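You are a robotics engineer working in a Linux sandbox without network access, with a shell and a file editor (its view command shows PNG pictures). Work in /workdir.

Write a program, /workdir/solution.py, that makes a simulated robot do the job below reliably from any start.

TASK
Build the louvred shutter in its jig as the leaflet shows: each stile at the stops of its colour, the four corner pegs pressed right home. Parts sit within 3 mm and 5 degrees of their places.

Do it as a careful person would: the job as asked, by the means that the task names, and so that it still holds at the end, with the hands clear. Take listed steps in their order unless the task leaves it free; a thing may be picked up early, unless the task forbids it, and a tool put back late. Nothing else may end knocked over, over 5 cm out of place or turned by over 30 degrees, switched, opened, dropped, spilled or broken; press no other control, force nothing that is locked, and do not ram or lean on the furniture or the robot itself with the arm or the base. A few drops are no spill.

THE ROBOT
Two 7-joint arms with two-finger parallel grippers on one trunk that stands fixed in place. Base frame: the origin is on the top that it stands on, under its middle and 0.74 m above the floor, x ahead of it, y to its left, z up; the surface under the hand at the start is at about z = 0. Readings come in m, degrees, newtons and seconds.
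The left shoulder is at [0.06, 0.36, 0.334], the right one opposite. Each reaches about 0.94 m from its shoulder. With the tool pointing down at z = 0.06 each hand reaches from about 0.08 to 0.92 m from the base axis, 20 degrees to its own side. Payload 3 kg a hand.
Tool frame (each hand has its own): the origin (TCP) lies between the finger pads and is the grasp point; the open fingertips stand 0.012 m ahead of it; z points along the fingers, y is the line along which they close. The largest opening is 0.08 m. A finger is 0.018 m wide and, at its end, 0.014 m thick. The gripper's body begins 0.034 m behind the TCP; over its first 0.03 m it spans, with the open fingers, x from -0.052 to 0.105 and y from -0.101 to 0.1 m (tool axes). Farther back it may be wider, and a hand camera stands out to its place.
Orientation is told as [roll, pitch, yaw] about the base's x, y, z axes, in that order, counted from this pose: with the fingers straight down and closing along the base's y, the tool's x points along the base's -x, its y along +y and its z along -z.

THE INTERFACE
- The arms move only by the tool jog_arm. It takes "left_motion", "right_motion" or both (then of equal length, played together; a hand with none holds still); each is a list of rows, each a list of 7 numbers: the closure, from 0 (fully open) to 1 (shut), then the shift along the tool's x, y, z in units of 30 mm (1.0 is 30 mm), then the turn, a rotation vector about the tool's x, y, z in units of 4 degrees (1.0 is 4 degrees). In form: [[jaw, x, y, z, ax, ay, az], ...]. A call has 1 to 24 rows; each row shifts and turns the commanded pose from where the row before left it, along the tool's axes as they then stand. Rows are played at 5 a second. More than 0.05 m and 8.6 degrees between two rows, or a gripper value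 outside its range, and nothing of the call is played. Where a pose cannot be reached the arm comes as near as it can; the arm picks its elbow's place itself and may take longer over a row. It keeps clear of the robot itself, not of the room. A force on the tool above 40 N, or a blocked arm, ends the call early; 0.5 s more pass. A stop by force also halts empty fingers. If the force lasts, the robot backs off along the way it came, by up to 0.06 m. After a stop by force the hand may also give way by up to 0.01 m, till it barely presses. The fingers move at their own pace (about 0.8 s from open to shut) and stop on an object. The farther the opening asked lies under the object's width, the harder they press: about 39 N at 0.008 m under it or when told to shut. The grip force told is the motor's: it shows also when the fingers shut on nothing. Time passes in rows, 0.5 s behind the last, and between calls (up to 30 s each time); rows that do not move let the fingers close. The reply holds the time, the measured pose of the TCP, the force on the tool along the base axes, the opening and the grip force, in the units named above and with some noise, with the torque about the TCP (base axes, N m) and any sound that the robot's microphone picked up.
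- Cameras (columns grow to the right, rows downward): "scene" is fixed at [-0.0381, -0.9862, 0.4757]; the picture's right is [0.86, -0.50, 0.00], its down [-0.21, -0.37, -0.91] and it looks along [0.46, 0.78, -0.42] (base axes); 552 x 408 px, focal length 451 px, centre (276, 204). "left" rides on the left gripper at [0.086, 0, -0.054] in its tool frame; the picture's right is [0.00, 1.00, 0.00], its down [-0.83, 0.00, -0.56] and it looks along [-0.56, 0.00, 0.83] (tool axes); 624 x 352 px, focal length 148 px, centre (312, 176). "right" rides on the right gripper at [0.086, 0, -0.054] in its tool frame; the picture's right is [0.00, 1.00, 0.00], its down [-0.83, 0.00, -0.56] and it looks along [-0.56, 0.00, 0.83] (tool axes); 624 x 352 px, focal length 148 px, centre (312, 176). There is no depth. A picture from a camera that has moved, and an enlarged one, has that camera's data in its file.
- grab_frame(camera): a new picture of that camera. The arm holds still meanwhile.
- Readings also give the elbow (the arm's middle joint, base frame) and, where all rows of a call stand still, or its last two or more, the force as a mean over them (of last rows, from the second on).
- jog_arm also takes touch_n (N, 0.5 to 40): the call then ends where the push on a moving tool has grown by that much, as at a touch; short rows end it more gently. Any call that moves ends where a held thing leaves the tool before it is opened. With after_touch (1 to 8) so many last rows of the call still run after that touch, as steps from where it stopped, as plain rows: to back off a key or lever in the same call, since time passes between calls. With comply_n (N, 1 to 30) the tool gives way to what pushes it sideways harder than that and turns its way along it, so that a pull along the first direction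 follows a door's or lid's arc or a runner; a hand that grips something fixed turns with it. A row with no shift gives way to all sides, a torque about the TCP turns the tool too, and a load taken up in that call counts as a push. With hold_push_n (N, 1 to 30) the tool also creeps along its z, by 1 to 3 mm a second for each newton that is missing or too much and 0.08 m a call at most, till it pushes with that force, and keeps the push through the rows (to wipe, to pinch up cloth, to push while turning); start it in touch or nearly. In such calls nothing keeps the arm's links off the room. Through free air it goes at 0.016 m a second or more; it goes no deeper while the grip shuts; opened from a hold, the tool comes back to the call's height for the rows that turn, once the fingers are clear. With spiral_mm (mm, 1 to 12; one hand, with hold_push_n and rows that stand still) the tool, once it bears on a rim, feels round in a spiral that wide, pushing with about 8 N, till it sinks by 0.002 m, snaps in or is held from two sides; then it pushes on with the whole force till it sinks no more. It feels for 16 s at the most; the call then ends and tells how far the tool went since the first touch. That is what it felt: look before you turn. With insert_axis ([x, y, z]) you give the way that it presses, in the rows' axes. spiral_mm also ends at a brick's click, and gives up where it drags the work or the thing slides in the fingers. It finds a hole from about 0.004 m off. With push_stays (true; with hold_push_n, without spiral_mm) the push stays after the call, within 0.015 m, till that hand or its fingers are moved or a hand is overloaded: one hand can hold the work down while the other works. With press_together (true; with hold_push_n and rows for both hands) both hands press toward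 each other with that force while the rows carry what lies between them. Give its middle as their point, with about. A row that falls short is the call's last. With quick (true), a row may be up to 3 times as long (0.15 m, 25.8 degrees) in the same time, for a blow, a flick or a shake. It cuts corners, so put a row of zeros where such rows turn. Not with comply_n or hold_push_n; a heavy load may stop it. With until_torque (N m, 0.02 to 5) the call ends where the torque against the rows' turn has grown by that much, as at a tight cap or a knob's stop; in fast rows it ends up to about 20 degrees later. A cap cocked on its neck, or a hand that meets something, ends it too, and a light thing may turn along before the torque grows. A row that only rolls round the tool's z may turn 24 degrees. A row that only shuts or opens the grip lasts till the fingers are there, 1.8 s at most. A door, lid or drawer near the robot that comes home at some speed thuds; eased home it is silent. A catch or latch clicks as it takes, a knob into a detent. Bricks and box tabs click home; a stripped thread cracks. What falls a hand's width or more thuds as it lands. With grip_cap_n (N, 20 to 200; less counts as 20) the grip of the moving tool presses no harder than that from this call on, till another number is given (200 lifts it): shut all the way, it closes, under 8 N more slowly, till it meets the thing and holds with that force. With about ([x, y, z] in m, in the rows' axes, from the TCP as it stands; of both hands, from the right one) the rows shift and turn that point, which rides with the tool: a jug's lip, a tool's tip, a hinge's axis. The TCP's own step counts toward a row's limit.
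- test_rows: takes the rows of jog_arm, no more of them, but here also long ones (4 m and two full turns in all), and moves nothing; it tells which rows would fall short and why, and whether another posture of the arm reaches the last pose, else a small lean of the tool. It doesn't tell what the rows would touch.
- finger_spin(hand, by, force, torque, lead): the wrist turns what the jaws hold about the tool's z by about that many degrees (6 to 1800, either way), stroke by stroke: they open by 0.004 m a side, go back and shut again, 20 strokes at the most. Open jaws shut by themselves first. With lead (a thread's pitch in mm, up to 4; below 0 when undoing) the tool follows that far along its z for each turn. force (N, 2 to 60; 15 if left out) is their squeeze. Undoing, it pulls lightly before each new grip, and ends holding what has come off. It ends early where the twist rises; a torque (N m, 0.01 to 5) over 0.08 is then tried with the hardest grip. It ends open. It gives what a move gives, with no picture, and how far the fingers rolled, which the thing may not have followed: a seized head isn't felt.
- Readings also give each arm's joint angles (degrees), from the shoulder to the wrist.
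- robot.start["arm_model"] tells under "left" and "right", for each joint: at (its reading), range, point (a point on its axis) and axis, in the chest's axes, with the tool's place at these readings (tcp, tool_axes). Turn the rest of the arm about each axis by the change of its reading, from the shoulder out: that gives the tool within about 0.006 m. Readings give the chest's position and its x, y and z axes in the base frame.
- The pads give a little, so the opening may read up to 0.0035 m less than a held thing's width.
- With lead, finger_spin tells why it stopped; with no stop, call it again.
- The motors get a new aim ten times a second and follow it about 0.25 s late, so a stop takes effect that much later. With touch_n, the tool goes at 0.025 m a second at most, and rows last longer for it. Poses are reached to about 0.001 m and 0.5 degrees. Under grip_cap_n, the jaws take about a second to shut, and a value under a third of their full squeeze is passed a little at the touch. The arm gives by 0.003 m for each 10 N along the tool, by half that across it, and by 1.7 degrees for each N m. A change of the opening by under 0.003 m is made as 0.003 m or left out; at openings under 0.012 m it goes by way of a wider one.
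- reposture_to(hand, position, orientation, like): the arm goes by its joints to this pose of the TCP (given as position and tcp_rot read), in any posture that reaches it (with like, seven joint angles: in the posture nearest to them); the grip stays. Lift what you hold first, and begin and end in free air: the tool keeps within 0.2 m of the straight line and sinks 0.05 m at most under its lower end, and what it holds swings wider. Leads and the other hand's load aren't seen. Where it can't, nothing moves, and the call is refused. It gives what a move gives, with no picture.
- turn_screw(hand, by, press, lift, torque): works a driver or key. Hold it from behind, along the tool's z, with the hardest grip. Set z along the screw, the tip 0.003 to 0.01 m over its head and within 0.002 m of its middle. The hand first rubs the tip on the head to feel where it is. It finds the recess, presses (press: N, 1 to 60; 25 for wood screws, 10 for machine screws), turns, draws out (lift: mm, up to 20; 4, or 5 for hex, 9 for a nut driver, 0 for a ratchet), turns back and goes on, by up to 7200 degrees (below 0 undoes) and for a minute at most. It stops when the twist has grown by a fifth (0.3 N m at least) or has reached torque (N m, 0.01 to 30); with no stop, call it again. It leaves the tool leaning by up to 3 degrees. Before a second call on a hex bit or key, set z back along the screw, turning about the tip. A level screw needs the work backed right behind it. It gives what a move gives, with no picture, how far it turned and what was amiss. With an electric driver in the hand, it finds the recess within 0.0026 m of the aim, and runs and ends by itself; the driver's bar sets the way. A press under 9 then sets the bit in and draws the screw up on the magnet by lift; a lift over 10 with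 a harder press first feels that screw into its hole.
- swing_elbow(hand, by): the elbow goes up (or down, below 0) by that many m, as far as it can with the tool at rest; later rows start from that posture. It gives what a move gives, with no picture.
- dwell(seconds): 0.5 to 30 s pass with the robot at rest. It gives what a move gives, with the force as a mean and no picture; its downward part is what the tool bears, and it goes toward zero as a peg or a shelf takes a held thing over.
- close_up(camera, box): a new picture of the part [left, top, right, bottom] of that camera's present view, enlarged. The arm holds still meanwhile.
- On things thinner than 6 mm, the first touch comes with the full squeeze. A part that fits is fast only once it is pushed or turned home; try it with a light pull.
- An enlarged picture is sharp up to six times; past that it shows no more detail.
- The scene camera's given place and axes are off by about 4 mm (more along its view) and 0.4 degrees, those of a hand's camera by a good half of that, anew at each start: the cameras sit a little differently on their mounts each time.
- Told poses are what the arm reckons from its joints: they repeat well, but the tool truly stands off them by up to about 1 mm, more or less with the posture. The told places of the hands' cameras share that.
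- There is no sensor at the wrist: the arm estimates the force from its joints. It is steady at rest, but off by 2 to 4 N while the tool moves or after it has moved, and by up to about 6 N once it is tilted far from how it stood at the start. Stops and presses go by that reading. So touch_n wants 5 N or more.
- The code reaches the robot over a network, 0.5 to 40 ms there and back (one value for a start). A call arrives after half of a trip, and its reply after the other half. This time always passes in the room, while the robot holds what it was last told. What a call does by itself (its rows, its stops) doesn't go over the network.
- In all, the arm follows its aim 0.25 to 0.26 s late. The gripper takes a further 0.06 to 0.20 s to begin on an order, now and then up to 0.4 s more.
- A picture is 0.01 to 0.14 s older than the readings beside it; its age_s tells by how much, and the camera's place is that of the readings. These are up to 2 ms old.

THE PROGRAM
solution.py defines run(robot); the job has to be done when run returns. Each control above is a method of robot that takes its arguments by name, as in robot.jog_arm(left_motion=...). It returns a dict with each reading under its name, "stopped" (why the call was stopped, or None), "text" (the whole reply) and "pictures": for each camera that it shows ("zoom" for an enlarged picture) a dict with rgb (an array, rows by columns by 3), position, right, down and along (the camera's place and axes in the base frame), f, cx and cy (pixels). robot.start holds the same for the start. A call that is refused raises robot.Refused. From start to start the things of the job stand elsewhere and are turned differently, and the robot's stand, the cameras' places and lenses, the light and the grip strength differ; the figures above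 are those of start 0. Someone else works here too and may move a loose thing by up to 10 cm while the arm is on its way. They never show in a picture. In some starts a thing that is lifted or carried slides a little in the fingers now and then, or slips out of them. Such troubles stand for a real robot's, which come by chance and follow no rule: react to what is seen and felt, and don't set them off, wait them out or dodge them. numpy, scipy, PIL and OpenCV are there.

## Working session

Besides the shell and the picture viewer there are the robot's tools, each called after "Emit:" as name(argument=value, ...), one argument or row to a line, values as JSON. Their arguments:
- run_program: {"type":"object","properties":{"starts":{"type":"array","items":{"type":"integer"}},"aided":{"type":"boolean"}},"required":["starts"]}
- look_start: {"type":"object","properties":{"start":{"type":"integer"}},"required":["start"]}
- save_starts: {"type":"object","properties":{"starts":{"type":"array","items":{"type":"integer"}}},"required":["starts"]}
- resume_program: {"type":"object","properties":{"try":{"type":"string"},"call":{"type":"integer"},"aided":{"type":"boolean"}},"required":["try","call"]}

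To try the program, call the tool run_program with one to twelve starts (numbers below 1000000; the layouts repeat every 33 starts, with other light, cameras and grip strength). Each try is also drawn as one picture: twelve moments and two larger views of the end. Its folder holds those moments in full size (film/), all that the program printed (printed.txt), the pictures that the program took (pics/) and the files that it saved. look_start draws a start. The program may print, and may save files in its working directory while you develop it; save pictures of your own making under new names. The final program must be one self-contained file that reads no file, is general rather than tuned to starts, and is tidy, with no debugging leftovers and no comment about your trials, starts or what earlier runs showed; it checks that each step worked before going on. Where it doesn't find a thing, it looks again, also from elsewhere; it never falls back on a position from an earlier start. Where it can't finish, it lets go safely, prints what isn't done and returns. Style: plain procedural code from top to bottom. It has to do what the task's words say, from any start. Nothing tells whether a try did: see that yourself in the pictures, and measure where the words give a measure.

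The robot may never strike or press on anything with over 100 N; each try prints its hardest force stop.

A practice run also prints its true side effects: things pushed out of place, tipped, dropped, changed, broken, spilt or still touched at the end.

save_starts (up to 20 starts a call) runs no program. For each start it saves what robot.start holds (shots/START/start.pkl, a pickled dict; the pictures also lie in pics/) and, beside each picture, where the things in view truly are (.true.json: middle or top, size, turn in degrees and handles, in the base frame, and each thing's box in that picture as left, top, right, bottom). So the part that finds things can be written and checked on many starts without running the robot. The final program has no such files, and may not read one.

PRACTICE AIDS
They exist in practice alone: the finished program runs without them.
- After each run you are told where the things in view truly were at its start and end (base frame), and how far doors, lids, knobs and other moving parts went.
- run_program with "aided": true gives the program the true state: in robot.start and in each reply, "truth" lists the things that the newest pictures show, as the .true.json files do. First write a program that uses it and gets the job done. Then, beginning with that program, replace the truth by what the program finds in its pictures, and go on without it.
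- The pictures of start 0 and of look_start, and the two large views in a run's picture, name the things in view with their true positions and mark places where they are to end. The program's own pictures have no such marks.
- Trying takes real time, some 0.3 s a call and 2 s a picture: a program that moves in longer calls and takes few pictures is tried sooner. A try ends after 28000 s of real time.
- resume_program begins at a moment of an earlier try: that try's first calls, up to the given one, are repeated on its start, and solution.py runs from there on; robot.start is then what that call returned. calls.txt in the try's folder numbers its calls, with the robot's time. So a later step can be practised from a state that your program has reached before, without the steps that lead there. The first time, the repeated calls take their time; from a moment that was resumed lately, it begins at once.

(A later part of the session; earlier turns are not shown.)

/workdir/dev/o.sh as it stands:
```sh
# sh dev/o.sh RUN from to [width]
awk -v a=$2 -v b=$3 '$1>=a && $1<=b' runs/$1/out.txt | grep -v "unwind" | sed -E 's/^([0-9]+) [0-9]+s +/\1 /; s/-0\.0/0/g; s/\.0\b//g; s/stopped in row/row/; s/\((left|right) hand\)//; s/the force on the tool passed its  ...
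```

```bash
cd /workdir && ls && wc src/* && sh dev/o.sh 042_start85 216 340 170 | head -220
```

```text
dev
pics
runs
shots
solution.py
src
src_v2
src_v3
src_v4
src_v5
src_v6
src_v7
src_v8
start0
v
   54   486  3031 src/00_head.py
  135   609  4663 src/10_geometry.py
  184  1624 11714 src/20_models.py
  217  1400 11332 src/30_vision.py
  109   518  4506 src/40_motion.py
  324  2231 16546 src/50_planning.py
  259  1688 13270 src/60_finding.py
  427  2746 21114 src/70_job.py
 1709 11302 86176 total
216 fit#43 rail [215, 216] [334.7 180.3 12 0.2 -0.1 0.1] d (0 0.3 -0.3 0.2 0 0.1) sup 0.93
216 <sits True
216 <install True
216 >install  3
216 >choose_grip rail[694 -347.5 -0.5 -0.1 0 69.8] [0 -150 12 0 0 0]
216 <choose_grip <right,[-60 0 41.5 0 22 180],[0 0 0 0 0 180]>
216 >pick  right rail[694 -347.5 -0.5 -0.1 0 69.8] [-60 0 41.5 0 22 180]
218 play r 29 [673.2 -403.8 76 0 22 -110.2] err (-1.1 -0.8 1.7 -0.2 -0.1 0) F [1.3, 0.5, 1.7] o 51.9   q[ 25  39 -35 111  64  48  58]
220 fit#44 rail [219, 220] [693.2 -347.2 -0.3 0 0 69.8] d (-0.8 0.3 0.2 0 0 0) sup 0.93
221 play r 7 [672.4 -403.5 62.2 0 22 -110.2] err (-0.5 -0.6 2 -0.2 -0.1 0) F [1.2, -1, 1.6] o 51.9 {'touch_n': 12}  
224 settled (-0.3 0.1 0 0.2 0.2 0)
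225 play r 9 [672.4 -403.5 41.2 0 22 -110.2] err (0.3 -0.2 0.1 0.2 0.2 0) F [1.7, -0.2, 3.3] o 51.9 {'touch_n': 12}  
226 play r 4 [672.4 -403.5 41.2 0 22 -110.2] err (0.2 -0.2 0.1 0.2 0.2 0) F [-1.9, 0.4, 9.2] o 40.1   
227 play r 11 [672.4 -403.5 91.5 0 22 -110.2] err (0.2 -0.3 0.3 0.3 0.1 0) F [-0.3, -0.1, -2.3] o 40.1   
227 <pick True
227 >place  right rail[693.4 -347.3 50.3 -0.1 -0.1 69.8] [0 -150 12 0 0 0] [0 0 0 0 0 180]
229 play r 36 [394.9 -120.2 129.8 -0.3 22.1 -0.1] err (0.5 0.3 1.6 0.2 0.1 -0.2) F [0.8, 0.6, -1.3] o 40.1   q[ 58   9 -26 140  19  53  17]
231 fit#45 rail [230, 231] [335.6 -119.7 89.4 -0.1 0.1 179.8] d (0.4 0 -0.5 -0.1 -0.2 0) sup 0.92
231 >dip_in  right rail[335.6 -119.7 89.4 -0.1 0.1 179.8] [334.9 -120.6 12.2 0 0 -180] [ 0. -1. -0.]
232 play r 7 [395.6 -118 104.2 -0.1 19.3 0] err (0.9 0.6 2.6 0 0.3 -0.2) F [-2.3, -0.3, 4.3] o 40.1   
233 settled (0.5 0.1 0.3 0.3 -0.2 -0.2)
234 play r 9 [395.6 -118 90.6 -0.1 19.3 0] err (0.4 -0.1 11.4 0.2 -0.1 -0.3) F [0.4, 1.2, 5] o 40.1 {'touch_n': 8} row 5 : TOUCH 
234 <dip_in [334.9 -120.6 12.2 0 0 -180]
235 play r 21 [394.7 -120.5 53.1 -0.2 22.3 0] err (1.3 2.3 48.5 0.2 -3.1 -0.3) F [0.9, 1.6, 7] o 40.1 {'touch_n': 8} row 3 : TOUCH 
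236 play r 6 [392.7 -120.5 96.9 -0.2 22.3 0] err (1.5 1.6 3.2 0.4 -0.6 0.2) F [0.1, 1.5, 13.1] o 40.1   
238 play r 6 [394.7 -122.5 96.9 -0.2 22.3 0] err (0.2 2.6 2.9 0.5 -0.3 0.4) F [-1.2, 3.5, 13.1] o 40.1   
241 play r 19 [394.7 -119.6 53.1 -0.2 22.3 0] err (-0.3 0.3 41.9 0.5 -0.3 0.2) F [-3, -2.8, 13.1] o 40.1 {'touch_n': 8} row 6 : TOUCH 
242 play r 6 [392.7 -119.6 93.2 -0.2 22.3 0] err (1.2 0.7 0.8 0.1 0 0.3) F [0.8, -1.6, 13.7] o 40.1   
244 play r 6 [394.1 -121.6 93.2 -0.2 22.3 0] err (0 2.2 0.7 0.3 0.2 0.4) F [-4, 5.4, 13.2] o 40.1   
247 play r 18 [394.2 -119.4 53.1 -0.2 22.3 0] err (-1.8 0.8 41 0.4 0.3 0.4) F [-6.2, 1.5, 12.7] o 40.1 {'touch_n': 8} row 4 : TOUCH 
248 play r 6 [392.1 -119.4 92.9 -0.2 22.3 0] err (2.4 -0.2 0.5 -0.5 -0.4 -0.3) F [-2.1, -0.3, 15.1] o 40.1   
250 play r 6 [394.8 -121.4 92.9 -0.2 22.3 0] err (0.4 1.4 -0.1 -0.2 0.1 0) F [-7.7, 3.2, 13.2] o 40.1   
253 play r 18 [394.9 -119.9 53.1 -0.2 22.3 0] err (0.4 0.2 40.3 -0.2 -0.3 0) F [-5.3, -2.5, 15.2] o 40.1 {'touch_n': 8} row 4 : TOUCH 
254 play r 14 [394.7 -120.5 130.1 -0.2 22.3 0] err (1.4 -0.7 -4.1 -0.7 0.4 -0.5) F [0.5, -0.1, -1.8] o 40.1   
256 fit#46 rail [255, 256] [342.9 -121.8 75.3 0.7 9.5 179.7] d (7 -0.6 -9.2 -0.1 -9.9 0.2) sup 1.00
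256 >dip_in  right rail[342.9 -121.8 75.3 0.7 9.5 179.7] [334.9 -120.6 12.2 0 0 -180] [ 0. -1. -0.]
257 play r 7 [396.6 -117.6 103.6 -0.2 29.2 -0.1] err (2.1 -0.6 -1.7 -0.5 0.4 -0.1) F [-0.2, -2.9, 7.2] o 40.1   
258 settled (1.5 -0.3 -0.4 -0.3 0 -0.3)
259 play r 9 [396.6 -117.6 90.1 -0.2 29.2 -0.1] err (1.2 -0.4 11.4 -0.2 0.1 -0.2) F [2.7, -0.9, 5.8] o 40.1 {'touch_n': 8} row 5 : TOUCH 
259 <dip_in [334.9 -120.6 12.2 0 0 -180]
260 play r 21 [395.7 -120.1 52.4 -0.2 32.2 -0.1] err (2 2.1 49 0 -2.8 -0.5) F [2.2, -0.8, 4.7] o 40.1 {'touch_n': 8} row 4 : TOUCH 
261 play r 6 [393.6 -120.1 97 -0.2 32.2 -0.1] err (1.2 1.3 1.9 0.1 -0.4 0.3) F [2.8, 2.2, 9.1] o 40.1   
263 play r 6 [395.2 -122.1 97 -0.2 32.2 -0.1] err (0.2 2.3 2.2 0.2 -0.2 0.5) F [-0.9, 2.9, 10.3] o 40.1   
266 play r 19 [395.2 -119.9 52.4 -0.2 32.2 -0.1] err (-1.4 0.6 43.7 0.1 -0.2 0.5) F [-6.7, -3.2, 13.1] o 40.1 {'touch_n': 8} row 6 : TOUCH 
267 play r 6 [393.2 -119.9 94.4 -0.2 32.2 -0.1] err (0.9 0.9 0.7 0.1 -0.2 0.1) F [-2.7, 0.6, 12.7] o 40.1   
269 play r 6 [394.4 -121.9 94.4 -0.2 32.2 -0.1] err (0.1 2.4 0.8 0.4 -0.1 0.4) F [-4.1, 3.7, 11.9] o 40.1   
272 play r 18 [394.4 -119.4 52.4 -0.2 32.2 -0.1] err (0 0.5 43.7 0 -0.1 0.3) F [-5.9, -3.8, 13.3] o 40.1 {'touch_n': 8} row 4 : TOUCH 
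273 play r 6 [392.4 -119.4 94.5 -0.2 32.2 -0.1] err (1.6 0.5 1.4 0.1 -0.3 0) F [0.1, -0.9, 13.3] o 40.1   
275 play r 6 [394.2 -121.4 94.5 -0.2 32.2 -0.1] err (0.1 1.7 0.6 0.4 0 0) F [-3.9, 6.7, 12.8] o 40.1   
278 play r 19 [394.3 -119.4 52.4 -0.2 32.2 -0.1] err (-1.2 -0.6 40.6 0 0.9 -0.1) F [-3.7, -1.3, 6.1] o 40.1 {'touch_n': 8} row 4 : TOUCH 
279 play r 14 [395.6 -120.1 129.4 -0.2 32.2 -0.1] err (0.4 -0.3 -1.5 -0.4 -0.5 -0.5) F [-0.2, 0, -2.1] o 40.1   
281 fit#47 rail [280, 281] [338.9 -121.7 81.4 0 8.2 -179.4] d (3.3 -1.1 -4.8 0.3 -7.6 1.1) sup 0.43
281 fit#48 rail [280, 281] [336.6 -122.1 84.5 0 5.9 -179.1] d (1 -1.6 -1.7 0.4 -5.4 1.4) sup 0.40
281 fit#49 rail [280, 281] [331 -121.8 79 0.4 6.2 -179.2] d (-12.1 -1.2 -7.2 0 -5.7 1.3) sup 0.39
281 fit#50 rail [280, 281] [327.5 -120.9 70.7 0.4 14.8 180] d (-15.6 -0.2 -15.5 -0.1 -14.3 0.4) sup 0.38
281 fit#51 rail [280, 281] [332.1 -121.3 76.1 0.4 9.3 -179.6] d (4 -0.8 -9.9 -0.1 -8.8 0.8) sup 0.31
281 fit#52 rail [280, 281] [338.5 -121.8 81.9 0 7.7 -179.3] d (10.5 -1.3 -4.2 0.3 -7.2 1.2) sup 0.46
281 fit#53 rail [280, 281] [329.9 -121.2 74.6 0.4 10.2 -179.8] d (-20.7 -0.5 -11.7 -0.1 -9.6 0.7) sup 0.27
281 fit#54 rail [280, 281] [333.9 -120.8 73.1 0.3 12.8 179.7] d (-16.7 -0.1 -13.1 0 -12.3 0.2) sup 0.29
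281 fit#55 rail [280, 281] [324.7 -121.2 74.7 0.3 8.7 -179.6] d (4.1 -0.8 -11.3 0 -8.2 0.9) sup 0.33
281 fit#56 rail [280, 281] [333.8 -120.8 73.1 0.3 12.9 179.7] d (13.2 -0.3 -12.9 0 -12.4 0.2) sup 0.32
281 fit#57 rail [280, 281] [353.6 -121.3 80.9 0.4 4.4 -178.9] d (-4.5 -0.6 -5.5 0 -3.9 1.6) sup 0.26
281 fit#58 rail [280, 281] [342.2 -120.4 77.3 0.3 11.3 179.3] d (-15.9 0.4 -9.1 -0.1 -10.8 -0.2) sup 0.51
281 fit#59 rail [280, 281] [326.7 -120.7 72.4 0.3 11.5 179.5] d (-12.7 0 -8.6 0 -6 0) sup 0.32
281 fit#60 rail [280, 281] [327.4 -120.9 70.7 0.4 14.8 180] d (-12 -0.2 -10.3 -0.1 -9.3 0.4) sup 0.38
281 fit#61 rail [280, 281] [327.1 -121 72.6 0.4 11.2 -180] d (-19.8 -0.3 -9.2 -0.1 -5.7 0.5) sup 0.32
281 fit#62 rail [280, 281] [332.3 -120.8 72.7 0.3 13.4 179.8] d (-14.6 -0.1 -9 0 -7.9 0.2) sup 0.21
281 fit#63 rail [280, 281] [331 -121.8 79 0.4 6.2 -179.1] d (-1 -1.2 -1.3 0 -0.6 1.3) sup 0.38
281 fit#64 rail [280, 281] [338.5 -121.8 81.9 0 7.8 -179.3] d (6.6 -1.2 1.5 0.3 -2.3 1.1) sup 0.47
281 fit#65 rail [280, 281] [337.8 -120.8 74.3 0.3 12.1 179.9] d (-16.5 0 -8.2 0 -6.6 0.3) sup 0.35
281 fit#66 rail [280, 281] [344.1 -120.9 75.3 0.3 13.4 179.7] d (-10.3 -0.1 -7.2 0 -7.9 0.2) sup 0.98
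281 >dip_in  right rail[344.1 -120.9 75.3 0.3 13.4 179.7] [334.9 -120.6 12.2 0 0 -180] [ 0. -1. -0.]
282 play r 7 [398.5 -117.6 101.6 -0.3 42.1 -0.3] err (1.2 -0.4 -0.1 -0.2 -0.5 -0.5) F [-1, -1.8, 4.3] o 40.1   
283 settled (1.5 -0.1 -0.1 -0.2 -0.1 -0.1)
284 play r 9 [398.5 -117.6 88.1 -0.3 42.1 -0.3] err (1.7 -0.2 12.2 0 0.2 0) F [-1, -1.4, 6.6] o 40.1 {'touch_n': 8} row 5 : TOUCH 
284 <dip_in [334.9 -120.6 12.2 0 0 -180]
285 play r 21 [397.5 -120.1 50.4 -0.3 45.1 -0.3] err (2.7 2.5 50.1 0 -2.9 0) F [-1.5, -1.7, 6.4] o 40.1 {'touch_n': 8} row 4 : TOUCH 
286 play r 6 [395.5 -120.1 95.9 -0.3 45.1 -0.3] err (1.2 1.5 1.9 0.4 -0.2 -0.2) F [2, 1.6, 11.8] o 40.1   
288 play r 6 [396.9 -122.1 95.9 -0.3 45.1 -0.3] err (-0.2 2.5 2.2 0.4 -0.1 -0.1) F [-0.1, 4.4, 11.1] o 40.1   
291 TEXT the right wrist leant on something, up to 4 N
291 play r 20 [397 -119.2 50.4 -0.3 45.1 -0.3] err (0 0.2 49.6 0 0 -0.2) F [1.4, -0.3, 6.2] o 40.1 {'touch_n': 8} row 3 : TOUCH 
292 play r 6 [394.9 -119.2 98.5 -0.3 45.1 -0.3] err (0.9 -0.1 0.9 0 -0.2 -0.3) F [4.6, -0.1, 6.6] o 40.1   
294 play r 6 [396 -121.2 98.5 -0.3 45.1 -0.3] err (-0.8 1.2 0.2 0.3 0 -0.1) F [2.2, 3.8, 6.3] o 40.1   
297 play r 21 [396 -119.2 50.4 -0.3 45.1 -0.3] err (-0.4 0.5 49.9 0.1 -0.1 0) F [-0.1, 2.1, 5.9] o 40.1 {'touch_n': 8} row 4 : TOUCH 
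298 play r 11 [397.5 -120.1 127.4 -0.3 45.1 -0.3] err (-1.8 -0.3 -3 -0.5 0.1 0) F [0.1, -1.1, -2.3] o 40.1   
300 fit#67 rail [299, 300] [334.1 -121.3 83.6 0.4 1.2 -179.8] d (1.1 -0.1 -1.8 0.1 -1.3 0.2) sup 0.47
300 fit#68 rail [299, 300] [335.5 -121.1 81.8 0.6 3.3 179.9] d (2.5 0.1 -3.5 -0.1 -3.4 -0.1) sup 0.95
300 >dip_in  right rail[335.5 -121.1 81.8 0.6 3.3 179.9] [334.9 -120.6 12.2 0 0 -180] [ 0. -1. -0.]
301 play r 7 [398.5 -117.6 101.5 -0.2 45.5 -0.1] err (-1.1 -0.5 -0.9 -0.3 0.3 0.3) F [-1.1, -4.3, 8.6] o 40.1   
302 settled (-0.8 0.3 -0.5 -0.1 0.1 0)
303 play r 9 [398.5 -117.6 87.9 -0.2 45.5 -0.1] err (-0.9 0.4 12.7 0 0.1 0.1) F [-1, -2.5, 7.6] o 40.1 {'touch_n': 8} row 4 : TOUCH 
303 <dip_in [334.9 -120.6 12.2 0 0 -180]
304 play r 21 [397.5 -120.1 50.2 -0.2 48.5 -0.1] err (0.5 3.1 50.9 0 -2.8 0.3) F [-0.7, -1.4, 5.9] o 40.1 {'touch_n': 8} row 4 : TOUCH 
305 play r 6 [395.4 -120.1 96.6 -0.2 48.5 -0.1] err (3.2 1.9 3.7 0.2 -0.6 -0.2) F [3.6, 2.6, 14.1] o 40.1   
307 play r 6 [399.1 -122.1 96.6 -0.2 48.5 -0.1] err (0.5 3.7 4 0.1 -0.1 0) F [-1.5, 4.9, 17.2] o 40.1   
310 TEXT the right wrist leant on something, up to 7 N
310 play r 20 [399.2 -118.3 50.2 -0.2 48.5 -0.1] err (1 -0.2 51.4 0.1 -0.1 -0.1) F [1.3, -0.5, 2.6] o 40.1 {'touch_n': 8} row 3 : TOUCH 
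311 play r 6 [397.1 -118.3 100 -0.2 48.5 -0.1] err (1 -0.2 0.9 0 -0.3 -0.3) F [4.1, -0.9, 5.1] o 40.1   
313 play r 6 [398.6 -120.3 100 -0.2 48.5 -0.1] err (-0.5 1.2 1.2 0.1 -0.2 -0.1) F [2.1, 3.1, 5.2] o 40.1   
316 play r 21 [398.6 -118.3 50.2 -0.2 48.5 -0.1] err (-0.5 0.6 51.1 0 -0.1 -0.1) F [-0.9, 2.1, 3.9] o 40.1 {'touch_n': 8} row 3 : TOUCH 
317 play r 11 [397.4 -120.2 127.2 -0.2 48.5 -0.1] err (-1 -0.9 -0.9 -0.3 0 -0.1) F [2.3, -0.8, -2.4] o 40.1   
319 fit#69 rail [318, 319] [334.2 -121.4 86.8 0.4 0.6 179.9] d (0.4 0.2 -0.4 -0.1 -0.6 0) sup 0.96
319 >dip_in  right rail[334.2 -121.4 86.8 0.4 0.6 179.9] [334.9 -120.6 12.2 0 0 -180] [ 0. -1. -0.]
320 play r 7 [398.5 -117.9 101.3 0 46.1 0] err (-0.4 -1.4 0.8 -0.2 0.1 0.1) F [-2.8, -1.1, 4.5] o 40.1   
321 settled (-0.2 -0.2 -0.3 -0.2 0 0.1)
322 play r 9 [398.5 -117.9 87.8 0 46.1 0] err (0.1 0 12.7 -0.1 0.1 0.1) F [-1, -0.4, 8] o 40.1 {'touch_n': 8} row 5 : TOUCH 
322 <dip_in [334.9 -120.6 12.2 0 0 -180]
323 play r 21 [397.5 -120.4 50 0 49.1 0] err (1.4 2.5 50.3 0 -2.8 0.1) F [-1.5, -1, 8.4] o 40.1 {'touch_n': 8} row 4 : TOUCH 
324 play r 6 [395.5 -120.4 95.8 0 49.1 0] err (3.2 1.8 3.9 0.1 -0.8 -0.2) F [4.7, 4.8, 14.2] o 40.1   
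326 play r 6 [399.2 -122.4 95.8 0 49.1 0] err (0.2 3.1 4.6 0 -0.2 -0.1) F [-1.7, 8, 17.8] o 40.1   
329 TEXT the right wrist leant on something, up to 6 N
329 play r 20 [399.2 -119 50 0 49.1 0] err (0.8 -0.1 51.2 0 -0.3 -0.4) F [1.1, 0.2, 4.9] o 40.1 {'touch_n': 8} row 4 : TOUCH 
330 play r 6 [397.2 -119 99.4 0 49.1 0] err (1.2 -0.3 1.4 0 -0.2 0.1) F [3, -0.1, 6.7] o 40.1   
332 play r 6 [398.7 -121 99.4 0 49.1 0] err (-1.2 1 1.3 0 0 0.2) F [1.2, 1.3, 4.8] o 40.1   
335 play r 21 [398.8 -119 50 0 49.1 0] err (-0.7 0.3 51.3 0 0.1 0.2) F [-0.5, 2, 5.3] o 40.1 {'touch_n': 8} row 3 : TOUCH 
336 play r 11 [397.4 -120.4 127 0 49.1 0] err (-1.1 -0.3 -1.3 0 0.2 0.1) F [1.3, -0.4, -2.2] o 40.1   
336 <place False
336 >put_down  right rail[334.2 -121.4 86.8 0.4 0.6 179.9] <[432.4 -309 0.1 0 0 88.9],[432.4 -309 0.1 0 0 -91.1],[694 -347.5 -0.5 -0.1 0 69.8],[694 -347.5 -0.5 0.1 0 -110
337 play r 24 [431.4 -371.6 118.9 0 49.1 -91.1] err (-1.6 -0.6 -0.8 -0.1 0.2 -0.2) F [0.7, 0.6, -1.1] o 40.1   q[ 15  10 -34 149  60  63  23]
340 settled (-0.5 -0.1 0.1 0.1 0 0.3)
```

```bash
cd /workdir && cat src/00_head.py src/70_job.py
```

```text
"""Build the louvred shutter in its jig: two stiles, two rails, seven slats, two cover strips and four pegs.

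The hands' cameras find the jig and the parts by colour and measure them by fitting models of their edges.
Each part is picked up, measured in the fingers, fed in by feel and then checked in its seat.
A part that has been moved or has slipped out is looked for and fetched anew, from hand to hand if it lies on its side.

Poses are 4 x 4 matrices; lengths are in m, angles in degrees and forces in N.
"""
import contextlib
import itertools

import cv2
import numpy as np
from scipy import ndimage
from scipy.spatial.transform import Rotation

# The robot
SIDE = {"left": 1, "right": -1}
OTHER = {"left": "right", "right": "left"}
DOWN = np.diag([-1.0, 1.0, -1.0, 1.0])              # the tool's axes when it points straight down
WIDE = 0.08                                         # the largest opening
FELL_SHORT = "the arm fell short"
EDGE_STEP, EDGE_NOISE = 5.0, 1.5                    # the faintest edge in grey levels; its scatter in pixels

# The bench and the kit
BENCH_DEPTH = 0.77
PLATE, STOPS, HOLDERS = 0.012, 0.059, 0.025         # heights of the jig's floor, its stops and the parts' holders
GROOVE_SLANT, GROOVE_LENGTH = 35.0, 0.0328
GROOVE_MOUTHS = 0.0041 + 0.032 * np.arange(-3, 4)   # along a stile
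UPRIGHT = np.eye(4)

# Feeding parts in
SLAT_TILT = 21.0                                    # the most that the hand can lean between the rails
DIP_TILT, INSET, PLAY = 3.0, 0.0025, 0.0005         # a stile or rail dips in this far from its stop, and ends this near

# How far (x, y, z, roll, pitch, yaw) a thing that stands on the bench may be from where its colour shows it
ON_TOP = (0.02, 0.02, 0.001, 0.1, 0.1, 5)

# Places (hand, x, y) from which the whole bench can be looked over
STATIONS = [("left", 0.32, 0.4), ("left", 0.46, 0.42), ("right", 0.3, -0.38), ("right", 0.55, -0.38),
            ("right", 0.42, -0.1), ("left", 0.3, 0.55), ("right", 0.36, -0.53), ("right", 0.64, -0.45),
            ("left", 0.6, 0.48), ("left", 0.36, 0.25), ("right", 0.3, -0.25), ("left", 0.22, 0.05)]

# What is known so far; the dictionaries other than NOW have one entry for each hand
NOW = {}                                            # the newest readings
AIM, JAWS, SPAN = {}, {}, {}                        # the commanded pose and opening; the width of the part to hold
LENS, MOUNT, GAIN = {}, {}, {}                      # the camera as told, its error on its mount, its white balance
SHOULDER, JIG = {}, {}                              # the shoulder's place; the jig's pose as this hand sees it
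PARTS = []                                          # the parts that have been found, see new_part
FIXED, RACKS = [], []                               # solids: what stands fast, and the holders of slats and pegs
HOMES = []                                          # where the parts lay when they were found
BLOCKED = []                                        # grips that have failed for the present seat


# ---------------------------------------------------------------- the job

def pictures_of(robot, hand, part):
    """Pictures of the part and a margin round it: of each half by itself, if it is long."""
    hull = np.vstack([MODELS[part["kind"]]["hull"] + (x, 0, 0) for x in (-0.014, 0.014)])
    if part["kind"] == "peg":
        return [picture(robot, hand, apply(part["pose"], np.vstack([hull, hull[:, (1, 0, 2)]])), 5)]
    middle = apply(inverse(part["pose"]), tool_pose(hand)[:3, 3])[0].clip(-0.06, 0.06)
    return [picture(robot, hand, apply(part["pose"], hull[side * (hull[:, 0] - middle) > 0.015])) for side in (-1, 1)]


def track(views, part, spread, solids, pivots=(0,), slides=(0, -1, 1, -2, 2, -3)):
    """Fit the part anew, also pivoted in the pads or further along its length. Tells whether it was recognised."""
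    model, tool, best = model_of(part), views[0]["tool"], (None, 0.0)
    reaches = (0.005, 0.003, 0.0015, 0.0007)
    searches = [reaches, (0.02, 0.014, 0.009) + reaches]
    if part["kind"] in ("slat", "peg"):
        searches = [(0.0025, 0.0015, 0.0007, 0.0005)]
    axis = np.argmax(MODELS[part["kind"]]["size"])
    step = np.eye(3)[axis] * min(1.5 * searches[0][0], spread[axis])
    for pivot, along, reaches in itertools.product(pivots, slides, searches):
        if best[1] > (0.92 if part["kind"] == "peg" else 0.6 if pivot else 0.7):
            break
        guess = tool @ turn("y", pivot) @ inverse(tool) @ part["pose"] @ shift(*along * step)
        pose, backing = fit(views, model, guess, spread, reaches, solids)
        if backing > best[1] + 0.04:
            best = pose, backing
    if best[1] > 0.45:
        part["pose"] = best[0]
    return best[1] > 0.45


def grasp(robot, hand, goal, up, flat):
    """Lower the open fingers to the goal, for a flat thing till they touch, and shut them. Tells whether they hold."""
    if move(robot, hand, shift(*up * 0.021) @ goal, 0.005, touch_n=12):
        return False
    settle(robot, hand, shift(*up * 0.021) @ goal, 2)
    if flat:
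        move(robot, hand, shift(*up * -0.003) @ goal, 0.0015, touch_n=6)
    else:
        move(robot, hand, goal, 0.005, touch_n=12)
    if apart(tool_pose(hand), goal)[0] < 0.004:
        set_jaws(robot, hand, 0.0)
    return holds(hand)


def pick(robot, hand, part, grip):
    """Take the part from where it lies, or from the other hand, and lift it. Tells whether the hand holds it."""
    SPAN[hand] = span(part, grip)
    pose, up = between_pads(part)
    above = shift(*up * max(0.035, 0.07 - (pose @ grip)[2, 3])) @ pose @ grip
    if not approach(robot, hand, above, SPAN[hand] + 0.012):
        BLOCKED.append(pose @ grip)
        return False
    thin = part["kind"] in ("slat", "peg")
    spread = (0.005, 0.005, 0.0002, 3, 3, 2) if thin and not part["fallen"] else (0.01, 0.01, 0.0005, 0.2, 0.2, 3)
    views = pictures_of(robot, hand, part)
    if not track(views, part, turned_spread(spread, part["lie"]), screens(part)) and not part["fallen"]:
        return False
    pose, up = between_pads(part)
    if not grasp(robot, hand, pose @ grip, up, thin and part["lie"] is not UPRIGHT):
        BLOCKED.extend(pose @ grip @ turn("z", angle) for angle in (0, 180))
        return False
    giver, part["hand"], part["held"] = part["hand"], hand, inverse(tool_pose(hand)) @ pose
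    part["held"][1, 3] -= (part["held"] @ middle_of(part["kind"]))[1, 3]
    if giver:
        let_go(robot, giver)
    move(robot, hand, shift(*up * (0.05 if part["fallen"] else 0.05 - pose[2, 3])) @ AIM[hand], 0.008)
    part["pose"] = tool_pose(hand) @ part["held"]
    make_room(robot, hand)
    return holds(hand)


def turned_spread(spread, axes):
    """A spread that is given along other axes, which stand so in the model's frame."""
    return (np.reshape(spread, (2, 3)) @ np.abs(axes[:3, :3].T)).ravel()


def sight_from_side(robot, hand, part):
    """See with the other hand's camera whether a held slat has sunk or tipped, which hardly shows from above."""
    other, middle, holder = OTHER[hand], part["pose"] @ middle_of("slat"), giver_solids(part)
    poses = [pose for distance in (0.36, 0.44)
             for pose in viewpoints(other, middle[:3, 3], distance, [90 * SIDE[hand]], (-24, -12, 0))
             if clearance(apply(pose, hand_points(WIDE)), holder) > 0.06]
    if not holds(hand) or not poses or travel(robot, other, poses[0]):
        return
    view = picture(robot, other, apply(middle, [(-0.22, 0, 0), (0.22, 0, 0)]))
    view["told"] = JIG[hand] @ inverse(JIG[other]) @ view["told"]
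    fits = [fit([view], MODELS["slat face"], tool_pose(hand) @ turn("y", pivot) @ part["held"] @ shift(x, 0, z),
                (0.005, 0, 0.005, 0, 5, 0), (0.004, 0.0025, 0.0015, 0.0007), surroundings(part) + holder[:-1])
            for pivot in (0, -4, 4, -8, 8, -13, 13) for x in (0, -0.005, 0.005) for z in (0, -0.005, -0.01)]
    pose, backing = max(fits, key=lambda item: item[1])
    if backing > 0.55 and np.abs(apply(pose, MODELS["slat"]["hull"]) - hull_of(part)).max() > 0.002:
        part["pose"] = pose


def sight_load(robot, hand, part):
    """Measure how the part sits in the fingers; gives the pictures, or None."""
    part["pose"] = tool_pose(hand) @ part["held"]
    spread, guesses = turned_spread((0.01, 0.001, 0.005, 0.5, 5, 0.5), part["lie"]), dict(pivots=(0, -5, 5, -10, 10))
    if part["kind"] == "peg":
        spread = [0.0004 if part["lie"] is UPRIGHT else 0.004] * 2 + [0.005, 5, 5, 0]
    elif model_of(part) is MODELS["slat"]:
        sight_from_side(robot, hand, part)
        spread, guesses = (0.01, 0.001, 0.0002, 0.5, 0.1, 0.5), dict(slides=(0,))
    views = pictures_of(robot, hand, part)
    if not holds(hand) or not track(views, part, spread, surroundings(part), **guesses):
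        return None
    part["held"] = inverse(tool_pose(hand)) @ part["pose"]
    return views


def true_seat(hand, kind, seat, views):
    """The seat in the base frame: for a slat or a peg, as the pictures show its grooves or its hole."""
    seat = JIG[hand] @ seat
    if kind not in HOSTS:
        outward = (seat[:3, 3] - JIG[hand][:3, 3]) * (1, 1, 0)
        return shift(*(outward / np.linalg.norm(outward) * 0.0003)) @ seat
    marks = []
    for host in PARTS:
        if host["seat"] is not None and host["kind"] in HOSTS[kind]:
            model, nominal = MODELS[host["kind"]], JIG[hand] @ SEATS[host["seat"]][1]
            along, across, _ = apply(inverse(nominal), seat[:3, 3])
            if abs(across) < 0.15:
                pose, backing = fit(views, model, nominal, (0.001, 0.001, 0.0005, 0.1, 0.05, 0.1),
                                    (0.0015, 0.001, 0.0005), surroundings(host))
                mark = (along, 0, model["size"][2])
                marks.append([apply(nominal, mark), apply(pose if backing > 0.4 else nominal, mark)])
    before, after = np.array(marks).transpose(1, 0, 2)
    spin = np.cross(before[-1] - before[0], after[-1] - after[0]) / 0.194 ** 2
    return nudged(seat, np.r_[(after - before).mean(0), spin])


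def feel_round(robot, hand, part, pressed):
    """Rub the lightly pressed part to all sides. Gives the sideways shift that frees it from what it met."""
    def feel(*places):
        play(robot, hand, [pressed @ shift(*place) @ inverse(part["held"]) for place in places for _ in range(2)])
        return (inverse(pressed) @ tool_pose(hand) @ part["held"])[:3, 3]

    free = np.zeros(3)
    for axis, stroke in enumerate(0.002 * np.eye(3)[:2]):
        high, low = feel(free + stroke, free - stroke, free + stroke)[axis], feel(free - stroke)[axis]
        free[axis] = np.median([0, low + 0.0005, high - 0.0005]) if high - low > 0.001 else (low + high) / 2
    feel(free)
    return shift(*free)


def lower(robot, hand, part, goal, depth, enough):
    """Feed the part along the goal's z, feeling round where it catches. Tells whether it came within enough.

    A slat gets only one further push, since it soon tips in the fingers.
    """
    shorts = [1.0, 1.0]
    for again in range(2 if part["kind"] == "slat" else 4):
        if again:
            goal = goal @ feel_round(robot, hand, part, goal @ shift(z=shorts[-1] - 0.0015))
        move(robot, hand, goal @ shift(z=depth) @ inverse(part["held"]), 0.003, touch_n=8)
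        shorts.append((inverse(goal) @ tool_pose(hand) @ part["held"])[2, 3])
        if shorts[-1] < enough or shorts[-1] > shorts[-3] - 0.001 or not holds(hand):
            break
    return shorts[-1] < enough and holds(hand)


def touch_off(robot, hand, start, direction):
    """Edge the tool from the start in this direction till it moves no further. Gives how far it came."""
    came = [-1.0]
    for asked in np.arange(INSET + 0.0012, 0.0068, 0.0007):
        play(robot, hand, [shift(*direction * asked) @ start] * 3)
        came.append((tool_pose(hand)[:3, 3] - start[:3, 3]) @ direction)
        if came[-1] < min(came[-2] + 0.0003, asked - 0.0014):
            break
    return came[-1]


def dip_in(robot, hand, part, goal, outward):
    """Bring a stile or rail between the stops by feel. Gives the goal as felt.

    One end dips in, a little inward of the seat, and feels for its stop. The part is levelled there and then feels
    for the stops at its side, which set it square and guide it down.
    """
    length, run_in = MODELS[part["kind"]]["size"][0], FEEDS[part["kind"]][0]
    dip = run_in - 0.0015 - length * np.sin(np.radians(DIP_TILT))
    low = dip if part["kind"] == "rail" else 0.009

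    def tool(end, along, height, tilt):
        heel = shift(end * length / 2, 0, 0.056 - run_in)
        return (shift(*-outward * INSET) @ shift(z=height) @ goal @ shift(end * (along - INSET))
                @ heel @ turn("y", end * tilt) @ inverse(part["held"] @ heel))

    end = 1 if reachable(hand, tool(1, 0, dip, DIP_TILT)) else -1
    settle(robot, hand, tool(end, 0, run_in, DIP_TILT), 1)
    if move(robot, hand, tool(end, 0, dip, DIP_TILT), 0.003, touch_n=8):
        return goal
    stop = touch_off(robot, hand, AIM[hand], end * goal[:3, 0])
    move(robot, hand, tool(end, stop + 0.0002, dip, 0), 0.002, touch_n=8)
    settle(robot, hand, tool(end, stop - PLAY, dip, 0), 2)
    felt = goal @ shift(end * (stop - PLAY - INSET))
    if not move(robot, hand, tool(end, stop - PLAY, low, 0), 0.003, touch_n=8):
        stop = touch_off(robot, hand, AIM[hand], outward)
        felt = nudged(felt, np.r_[outward * (stop - INSET + 0.0004), 0, 0, difference(AIM[hand], tool_pose(hand))[5]])
        move(robot, hand, shift(z=low) @ felt @ inverse(part["held"]))
    return felt


def place(robot, hand, part, seat, way):
    """Carry the held part to its seat and feed it in. Tells whether it got there."""
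    kind = part["kind"]
    run_in, depth, enough = FEEDS[kind]
    goal = entry(kind, JIG[hand] @ seat) @ way
    hover = shift(z=run_in + (0.015 if kind in HOSTS else 0.035))
    if travel(robot, hand, goal @ hover @ inverse(part["held"]), part):
        return False
    for _ in range(5):
        views = sight_load(robot, hand, part)
        if not views and holds(hand) and not travel(robot, hand, shift(*AIM[hand][:2, 0] * -0.025) @ AIM[hand], part):
            views = sight_load(robot, hand, part)
        if not views:
            return False
        goal = entry(kind, true_seat(hand, kind, seat, views)) @ way
        outward = JIG[hand][:3, :2] @ np.sign(seat[:2, 3])
        if "stile" in kind or kind == "rail":
            goal = dip_in(robot, hand, part, goal, outward)
        else:
            settle(robot, hand, goal @ shift(z=run_in) @ inverse(part["held"]))
        if lower(robot, hand, part, goal, depth, enough):
            if "stile" in kind:
                move(robot, hand, shift(*outward * 0.0006) @ AIM[hand])
            let_go(robot, hand)
            return True
        move(robot, hand, goal @ hover @ inverse(part["held"]), 0.004)
    return False


def let_go(robot, hand):
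    if not JAWS[hand]:
        set_jaws(robot, hand, min(WIDE, max(0.013, NOW[hand + "_opening"] + 0.007)))
    move(robot, hand, AIM[hand] @ shift(z=-0.04), 0.008)


def put_down(robot, hand, part, homes=()):
    """Set the held part down in one of these poses if it is free, else where there is most room."""
    def merit(pose, bonus):
        room = clearance(apply(pose, points), surroundings(part))
        return all(reachable(hand, shift(z=rise) @ pose @ grip) for rise in (0, 0.08)), room + bonus * (room > 0.002)

    model, grip = MODELS[part["kind"]], inverse(part["held"])
    points = np.vstack([model["hull"], apply(grip, hand_points(NOW[hand + "_opening"] + 0.007))])
    ahead, _, down = part["held"][:3, np.argmax(model["size"])]
    level = pointing((0, 0, 0), 0, np.sign(ahead) * np.degrees(np.arcsin(np.clip(down, -0.5, 0.5)))) @ part["held"]
    level[:3, 3] -= (level @ middle_of(part["kind"]))[:3, 3]
    spots = [(shift(x, y * SIDE[hand], 0.02) @ level, 0) for x in (0.48, 0.58) for y in (0.28, 0.42)]
    spot, _ = max(spots + [(home, 1) for home in homes], key=lambda option: merit(*option))
    make_room(robot, hand)
    unwind(robot, hand, part)
    if not travel(robot, hand, shift(z=0.08) @ spot @ grip, part):
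        settle(robot, hand, AIM[hand], 2)
    if NOW[hand + "_opening"] > 0.002:
        move(robot, hand, shift(z=0.012 - AIM[hand][2, 3]) @ AIM[hand], 0.003, touch_n=8)


def press_peg(robot, hand, seat):
    """Press the peg with the shut fingers, firmly and straight. Tells whether it sank to its full depth."""
    top = apply(JIG[hand] @ seat, (0, 0, 0.06))
    poses = [pointing(top, polar(hand, shift(*top))[1], pitch) @ shift(z=-0.012) for pitch in (0, 6, 12)]
    home = next((pose for pose in poses if reachable(hand, shift(z=0.04) @ pose)), poses[-1])
    if not approach(robot, hand, shift(z=0.04) @ home, 0.0):
        return False
    settle(robot, hand, shift(z=0.025) @ home, 1)
    idle = np.array(NOW[hand + "_force"])
    if move(robot, hand, shift(z=-0.005) @ home, 0.002, touch_n=8):
        for _ in range(16):
            push = NOW[hand + "_force"] - idle
            height = tool_pose(hand)[2, 3] - home[2, 3]
            if push[2] > (27 if height < 0.0015 else 34) or height < -0.003:
                break
            step = np.r_[0.00007 * push[:2], -np.clip((31 - push[2]) * 0.0003, 0.001, 0.003)]
            if play(robot, hand, [shift(*(step * share)) @ AIM[hand] for share in (0.5, 1, 1, 1)]):
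                break
    height = tool_pose(hand)[2, 3] - home[2, 3]
    move(robot, hand, shift(z=0.04) @ home, 0.008)
    return -0.003 < height < 0.0018


def sits(robot, hand, part, seat):
    """Look at the part in the jig and tell whether it is in its seat."""
    kind, nominal = part["kind"], JIG[hand] @ seat
    middle = (0, 0, MODELS[kind]["size"][2] / 2)
    model, spread = ("louvre", (0, 0, 0.005, 0, 3, 0)) if kind == "slat" else (kind, (0.003, 0.003, 0.005, 2, 2, 2))
    JAWS[hand] = WIDE
    for yaw, pitch in ((0, 34), (50, 22), (-30, 22), (90, 34)):
        part["pose"] = nominal
        if look_from(robot, hand, apply(nominal, middle), 0.2, -yaw * SIDE[hand], pitch):
            views = pictures_of(robot, hand, part)
            goal = true_seat(hand, kind, seat, views)
            pose, backing = fit(views, MODELS[model], goal, spread, (0.003, 0.0015, 0.0007), surroundings(part))
            distance, angle = apart(pose @ shift(*middle), goal @ shift(*middle))
            if backing > 0.5 and distance < 0.0028 and angle < 2.5:
                return True
    return False


def slide(robot, part, seat):
    """Draw a part that no hand can take to a freer place, with the shut fingertips pressed onto it."""
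    way, solids = sliding_way(part, seat) or [], surroundings(part) + RACKS
    length, _, height = np.abs(MODELS[part["kind"]]["size"] @ part["lie"][:3, :3])
    best, offsets = (None, None, []), length * np.array([0, -0.3, 0.3, -0.42, 0.42])
    for pitch, offset, yaw, hand in itertools.product((0, 15, 30, 40), offsets, range(0, 360, 30), SIDE):
        touch = pointing((offset, 0, height / 2 + 0.005 * np.sin(np.radians(pitch))), yaw, pitch) @ shift(z=-0.012)
        poses = list(itertools.takewhile(
            lambda pose: reachable(hand, pose) and reachable(hand, shift(z=0.06) @ pose)
            and clearance(apply(pose, hand_points(0)), solids) > 0.003, (pose @ touch for pose in way)))
        best = max(best, (hand, touch, poses), key=lambda option: len(option[2]))
    hand, touch, poses = best
    if len(poses) < 2 or not approach(robot, hand, shift(z=0.06) @ poses[0], 0.0):
        return False
    settle(robot, hand, AIM[hand], 2)
    if move(robot, hand, shift(z=-0.006) @ poses[0], 0.003, touch_n=6):
        push = shift(z=AIM[hand][2, 3] - poses[0][2, 3] - 0.0035)
        play(robot, hand, [push @ pose for pose in poses[:1] * 2 + poses + poses[-1:] * 2], touch_n=25)
        part["pose"] = tool_pose(hand) @ inverse(way[0] @ touch) @ part["pose"]
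    move(robot, hand, shift(z=0.06) @ AIM[hand], 0.008)
    part["fallen"] = True
    search(robot, part)
    return True


def fish_out(robot, part):
    """Pinch a part that lies awkwardly in any way that fits, and lay it down where there is room."""
    choice = choose_pinch(part)
    if not choice:
        return False
    hand, tool, up, opening = choice
    BLOCKED.append(tool)
    if approach(robot, hand, shift(*up * 0.07) @ tool, opening):
        grasp(robot, hand, tool, up, True)
        stuck = move(robot, hand, shift(*up * 0.08) @ tool, 0.005, touch_n=15)
        if not stuck and not JAWS[hand] and NOW[hand + "_opening"] > 0.002:
            part["held"] = inverse(tool) @ part["pose"]
            put_down(robot, hand, part)
            part["pose"] = tool_pose(hand) @ part["held"]
        let_go(robot, hand)
        search(robot, part)
    return True


def set_free(robot, part, seat):
    """Try to move a part that can't be taken as it lies. Tells whether there was a way to try."""
    if part["fallen"] and fish_out(robot, part):
        return True
    return part["kind"] != "peg" and not racked(part) and slide(robot, part, seat)


def bring(robot, part, seat, choice):
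    """Take the part to its seat, from hand to hand if it isn't upright. After a mishap both hands let go."""
    hand, grip, way = choice
    held = pick(robot, hand, part, grip)
    by_top = part["lie"] is UPRIGHT
    while held and not by_top:
        held = not travel(robot, hand, way @ grip, part) and sight_load(robot, hand, part)
        part.update(held_out(part, hand, tool_pose(hand) @ part["held"], tool_pose(hand)))
        choice = held and choose_grip(part, seat)
        hand, grip, way = choice or (hand, grip, way)
        held = choice and pick(robot, hand, part, grip)
        by_top = held and part["lie"] is UPRIGHT
    if held and place(robot, hand, part, seat, way):
        part.update(hand=None, fallen=True, pose=JIG[hand] @ seat)
        return hand
    if hand != part["hand"]:
        let_go(robot, hand)
    if part["hand"]:
        hand = part["hand"]
        if holds(hand):
            put_down(robot, hand, part, [pose for kind, pose in HOMES if kind == part["kind"] and by_top])
        part.update(hand=None, fallen=True, pose=tool_pose(hand) @ part["held"])
        let_go(robot, hand)
    return None


def finish(robot, hand, part, seat):
    """Press a peg home, or look at any other part. Tells whether it is in its seat."""
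    if part["kind"] == "peg":
        return any(press_peg(robot, hand, seat) for _ in range(3))
    return sits(robot, hand, part, seat)


def install(robot, number):
    """Bring a part to this seat, beginning anew after each mishap. Tells whether it sits there."""
    kind, seat = SEATS[number]
    BLOCKED.clear()
    for _ in range(16):
        loose = sorted((part for part in PARTS if part["kind"] == kind and part["seat"] is None),
                       key=lambda part: (not part["fallen"], apart(part["pose"], JIG["left"])[0]))
        choices = ((part, choose_grip(part, seat)) for part in loose)
        part, choice = next((pair for pair in choices if pair[1]), (None, None))
        if part is None:
            if not any(set_free(robot, part, seat) for part in loose):
                if not (BLOCKED or comb(robot, kind)):
                    return False
                BLOCKED.clear()
            continue
        lost = missing(kind)
        hand = bring(robot, part, seat, choice)
        if hand and finish(robot, hand, part, seat):
            part["seat"] = number
            return True
        search(robot, part)
        if hand and missing(kind) > lost and not comb(robot, kind):
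            return False
    return False


def run(robot):
    wake(robot)
    trouble, done = find_everything(robot), 0
    while not trouble and done < len(SEATS):
        if install(robot, done):
            done += 1
        else:
            trouble = f"a {SEATS[done][0]} couldn't be brought into its seat"
    for hand in SIDE:
        park(robot, hand)
    if trouble:
        print(f"Not done: {trouble}. Still to go in:", ", ".join(kind for kind, _ in SEATS[done:]))
    else:
        print("The shutter is built.")
```

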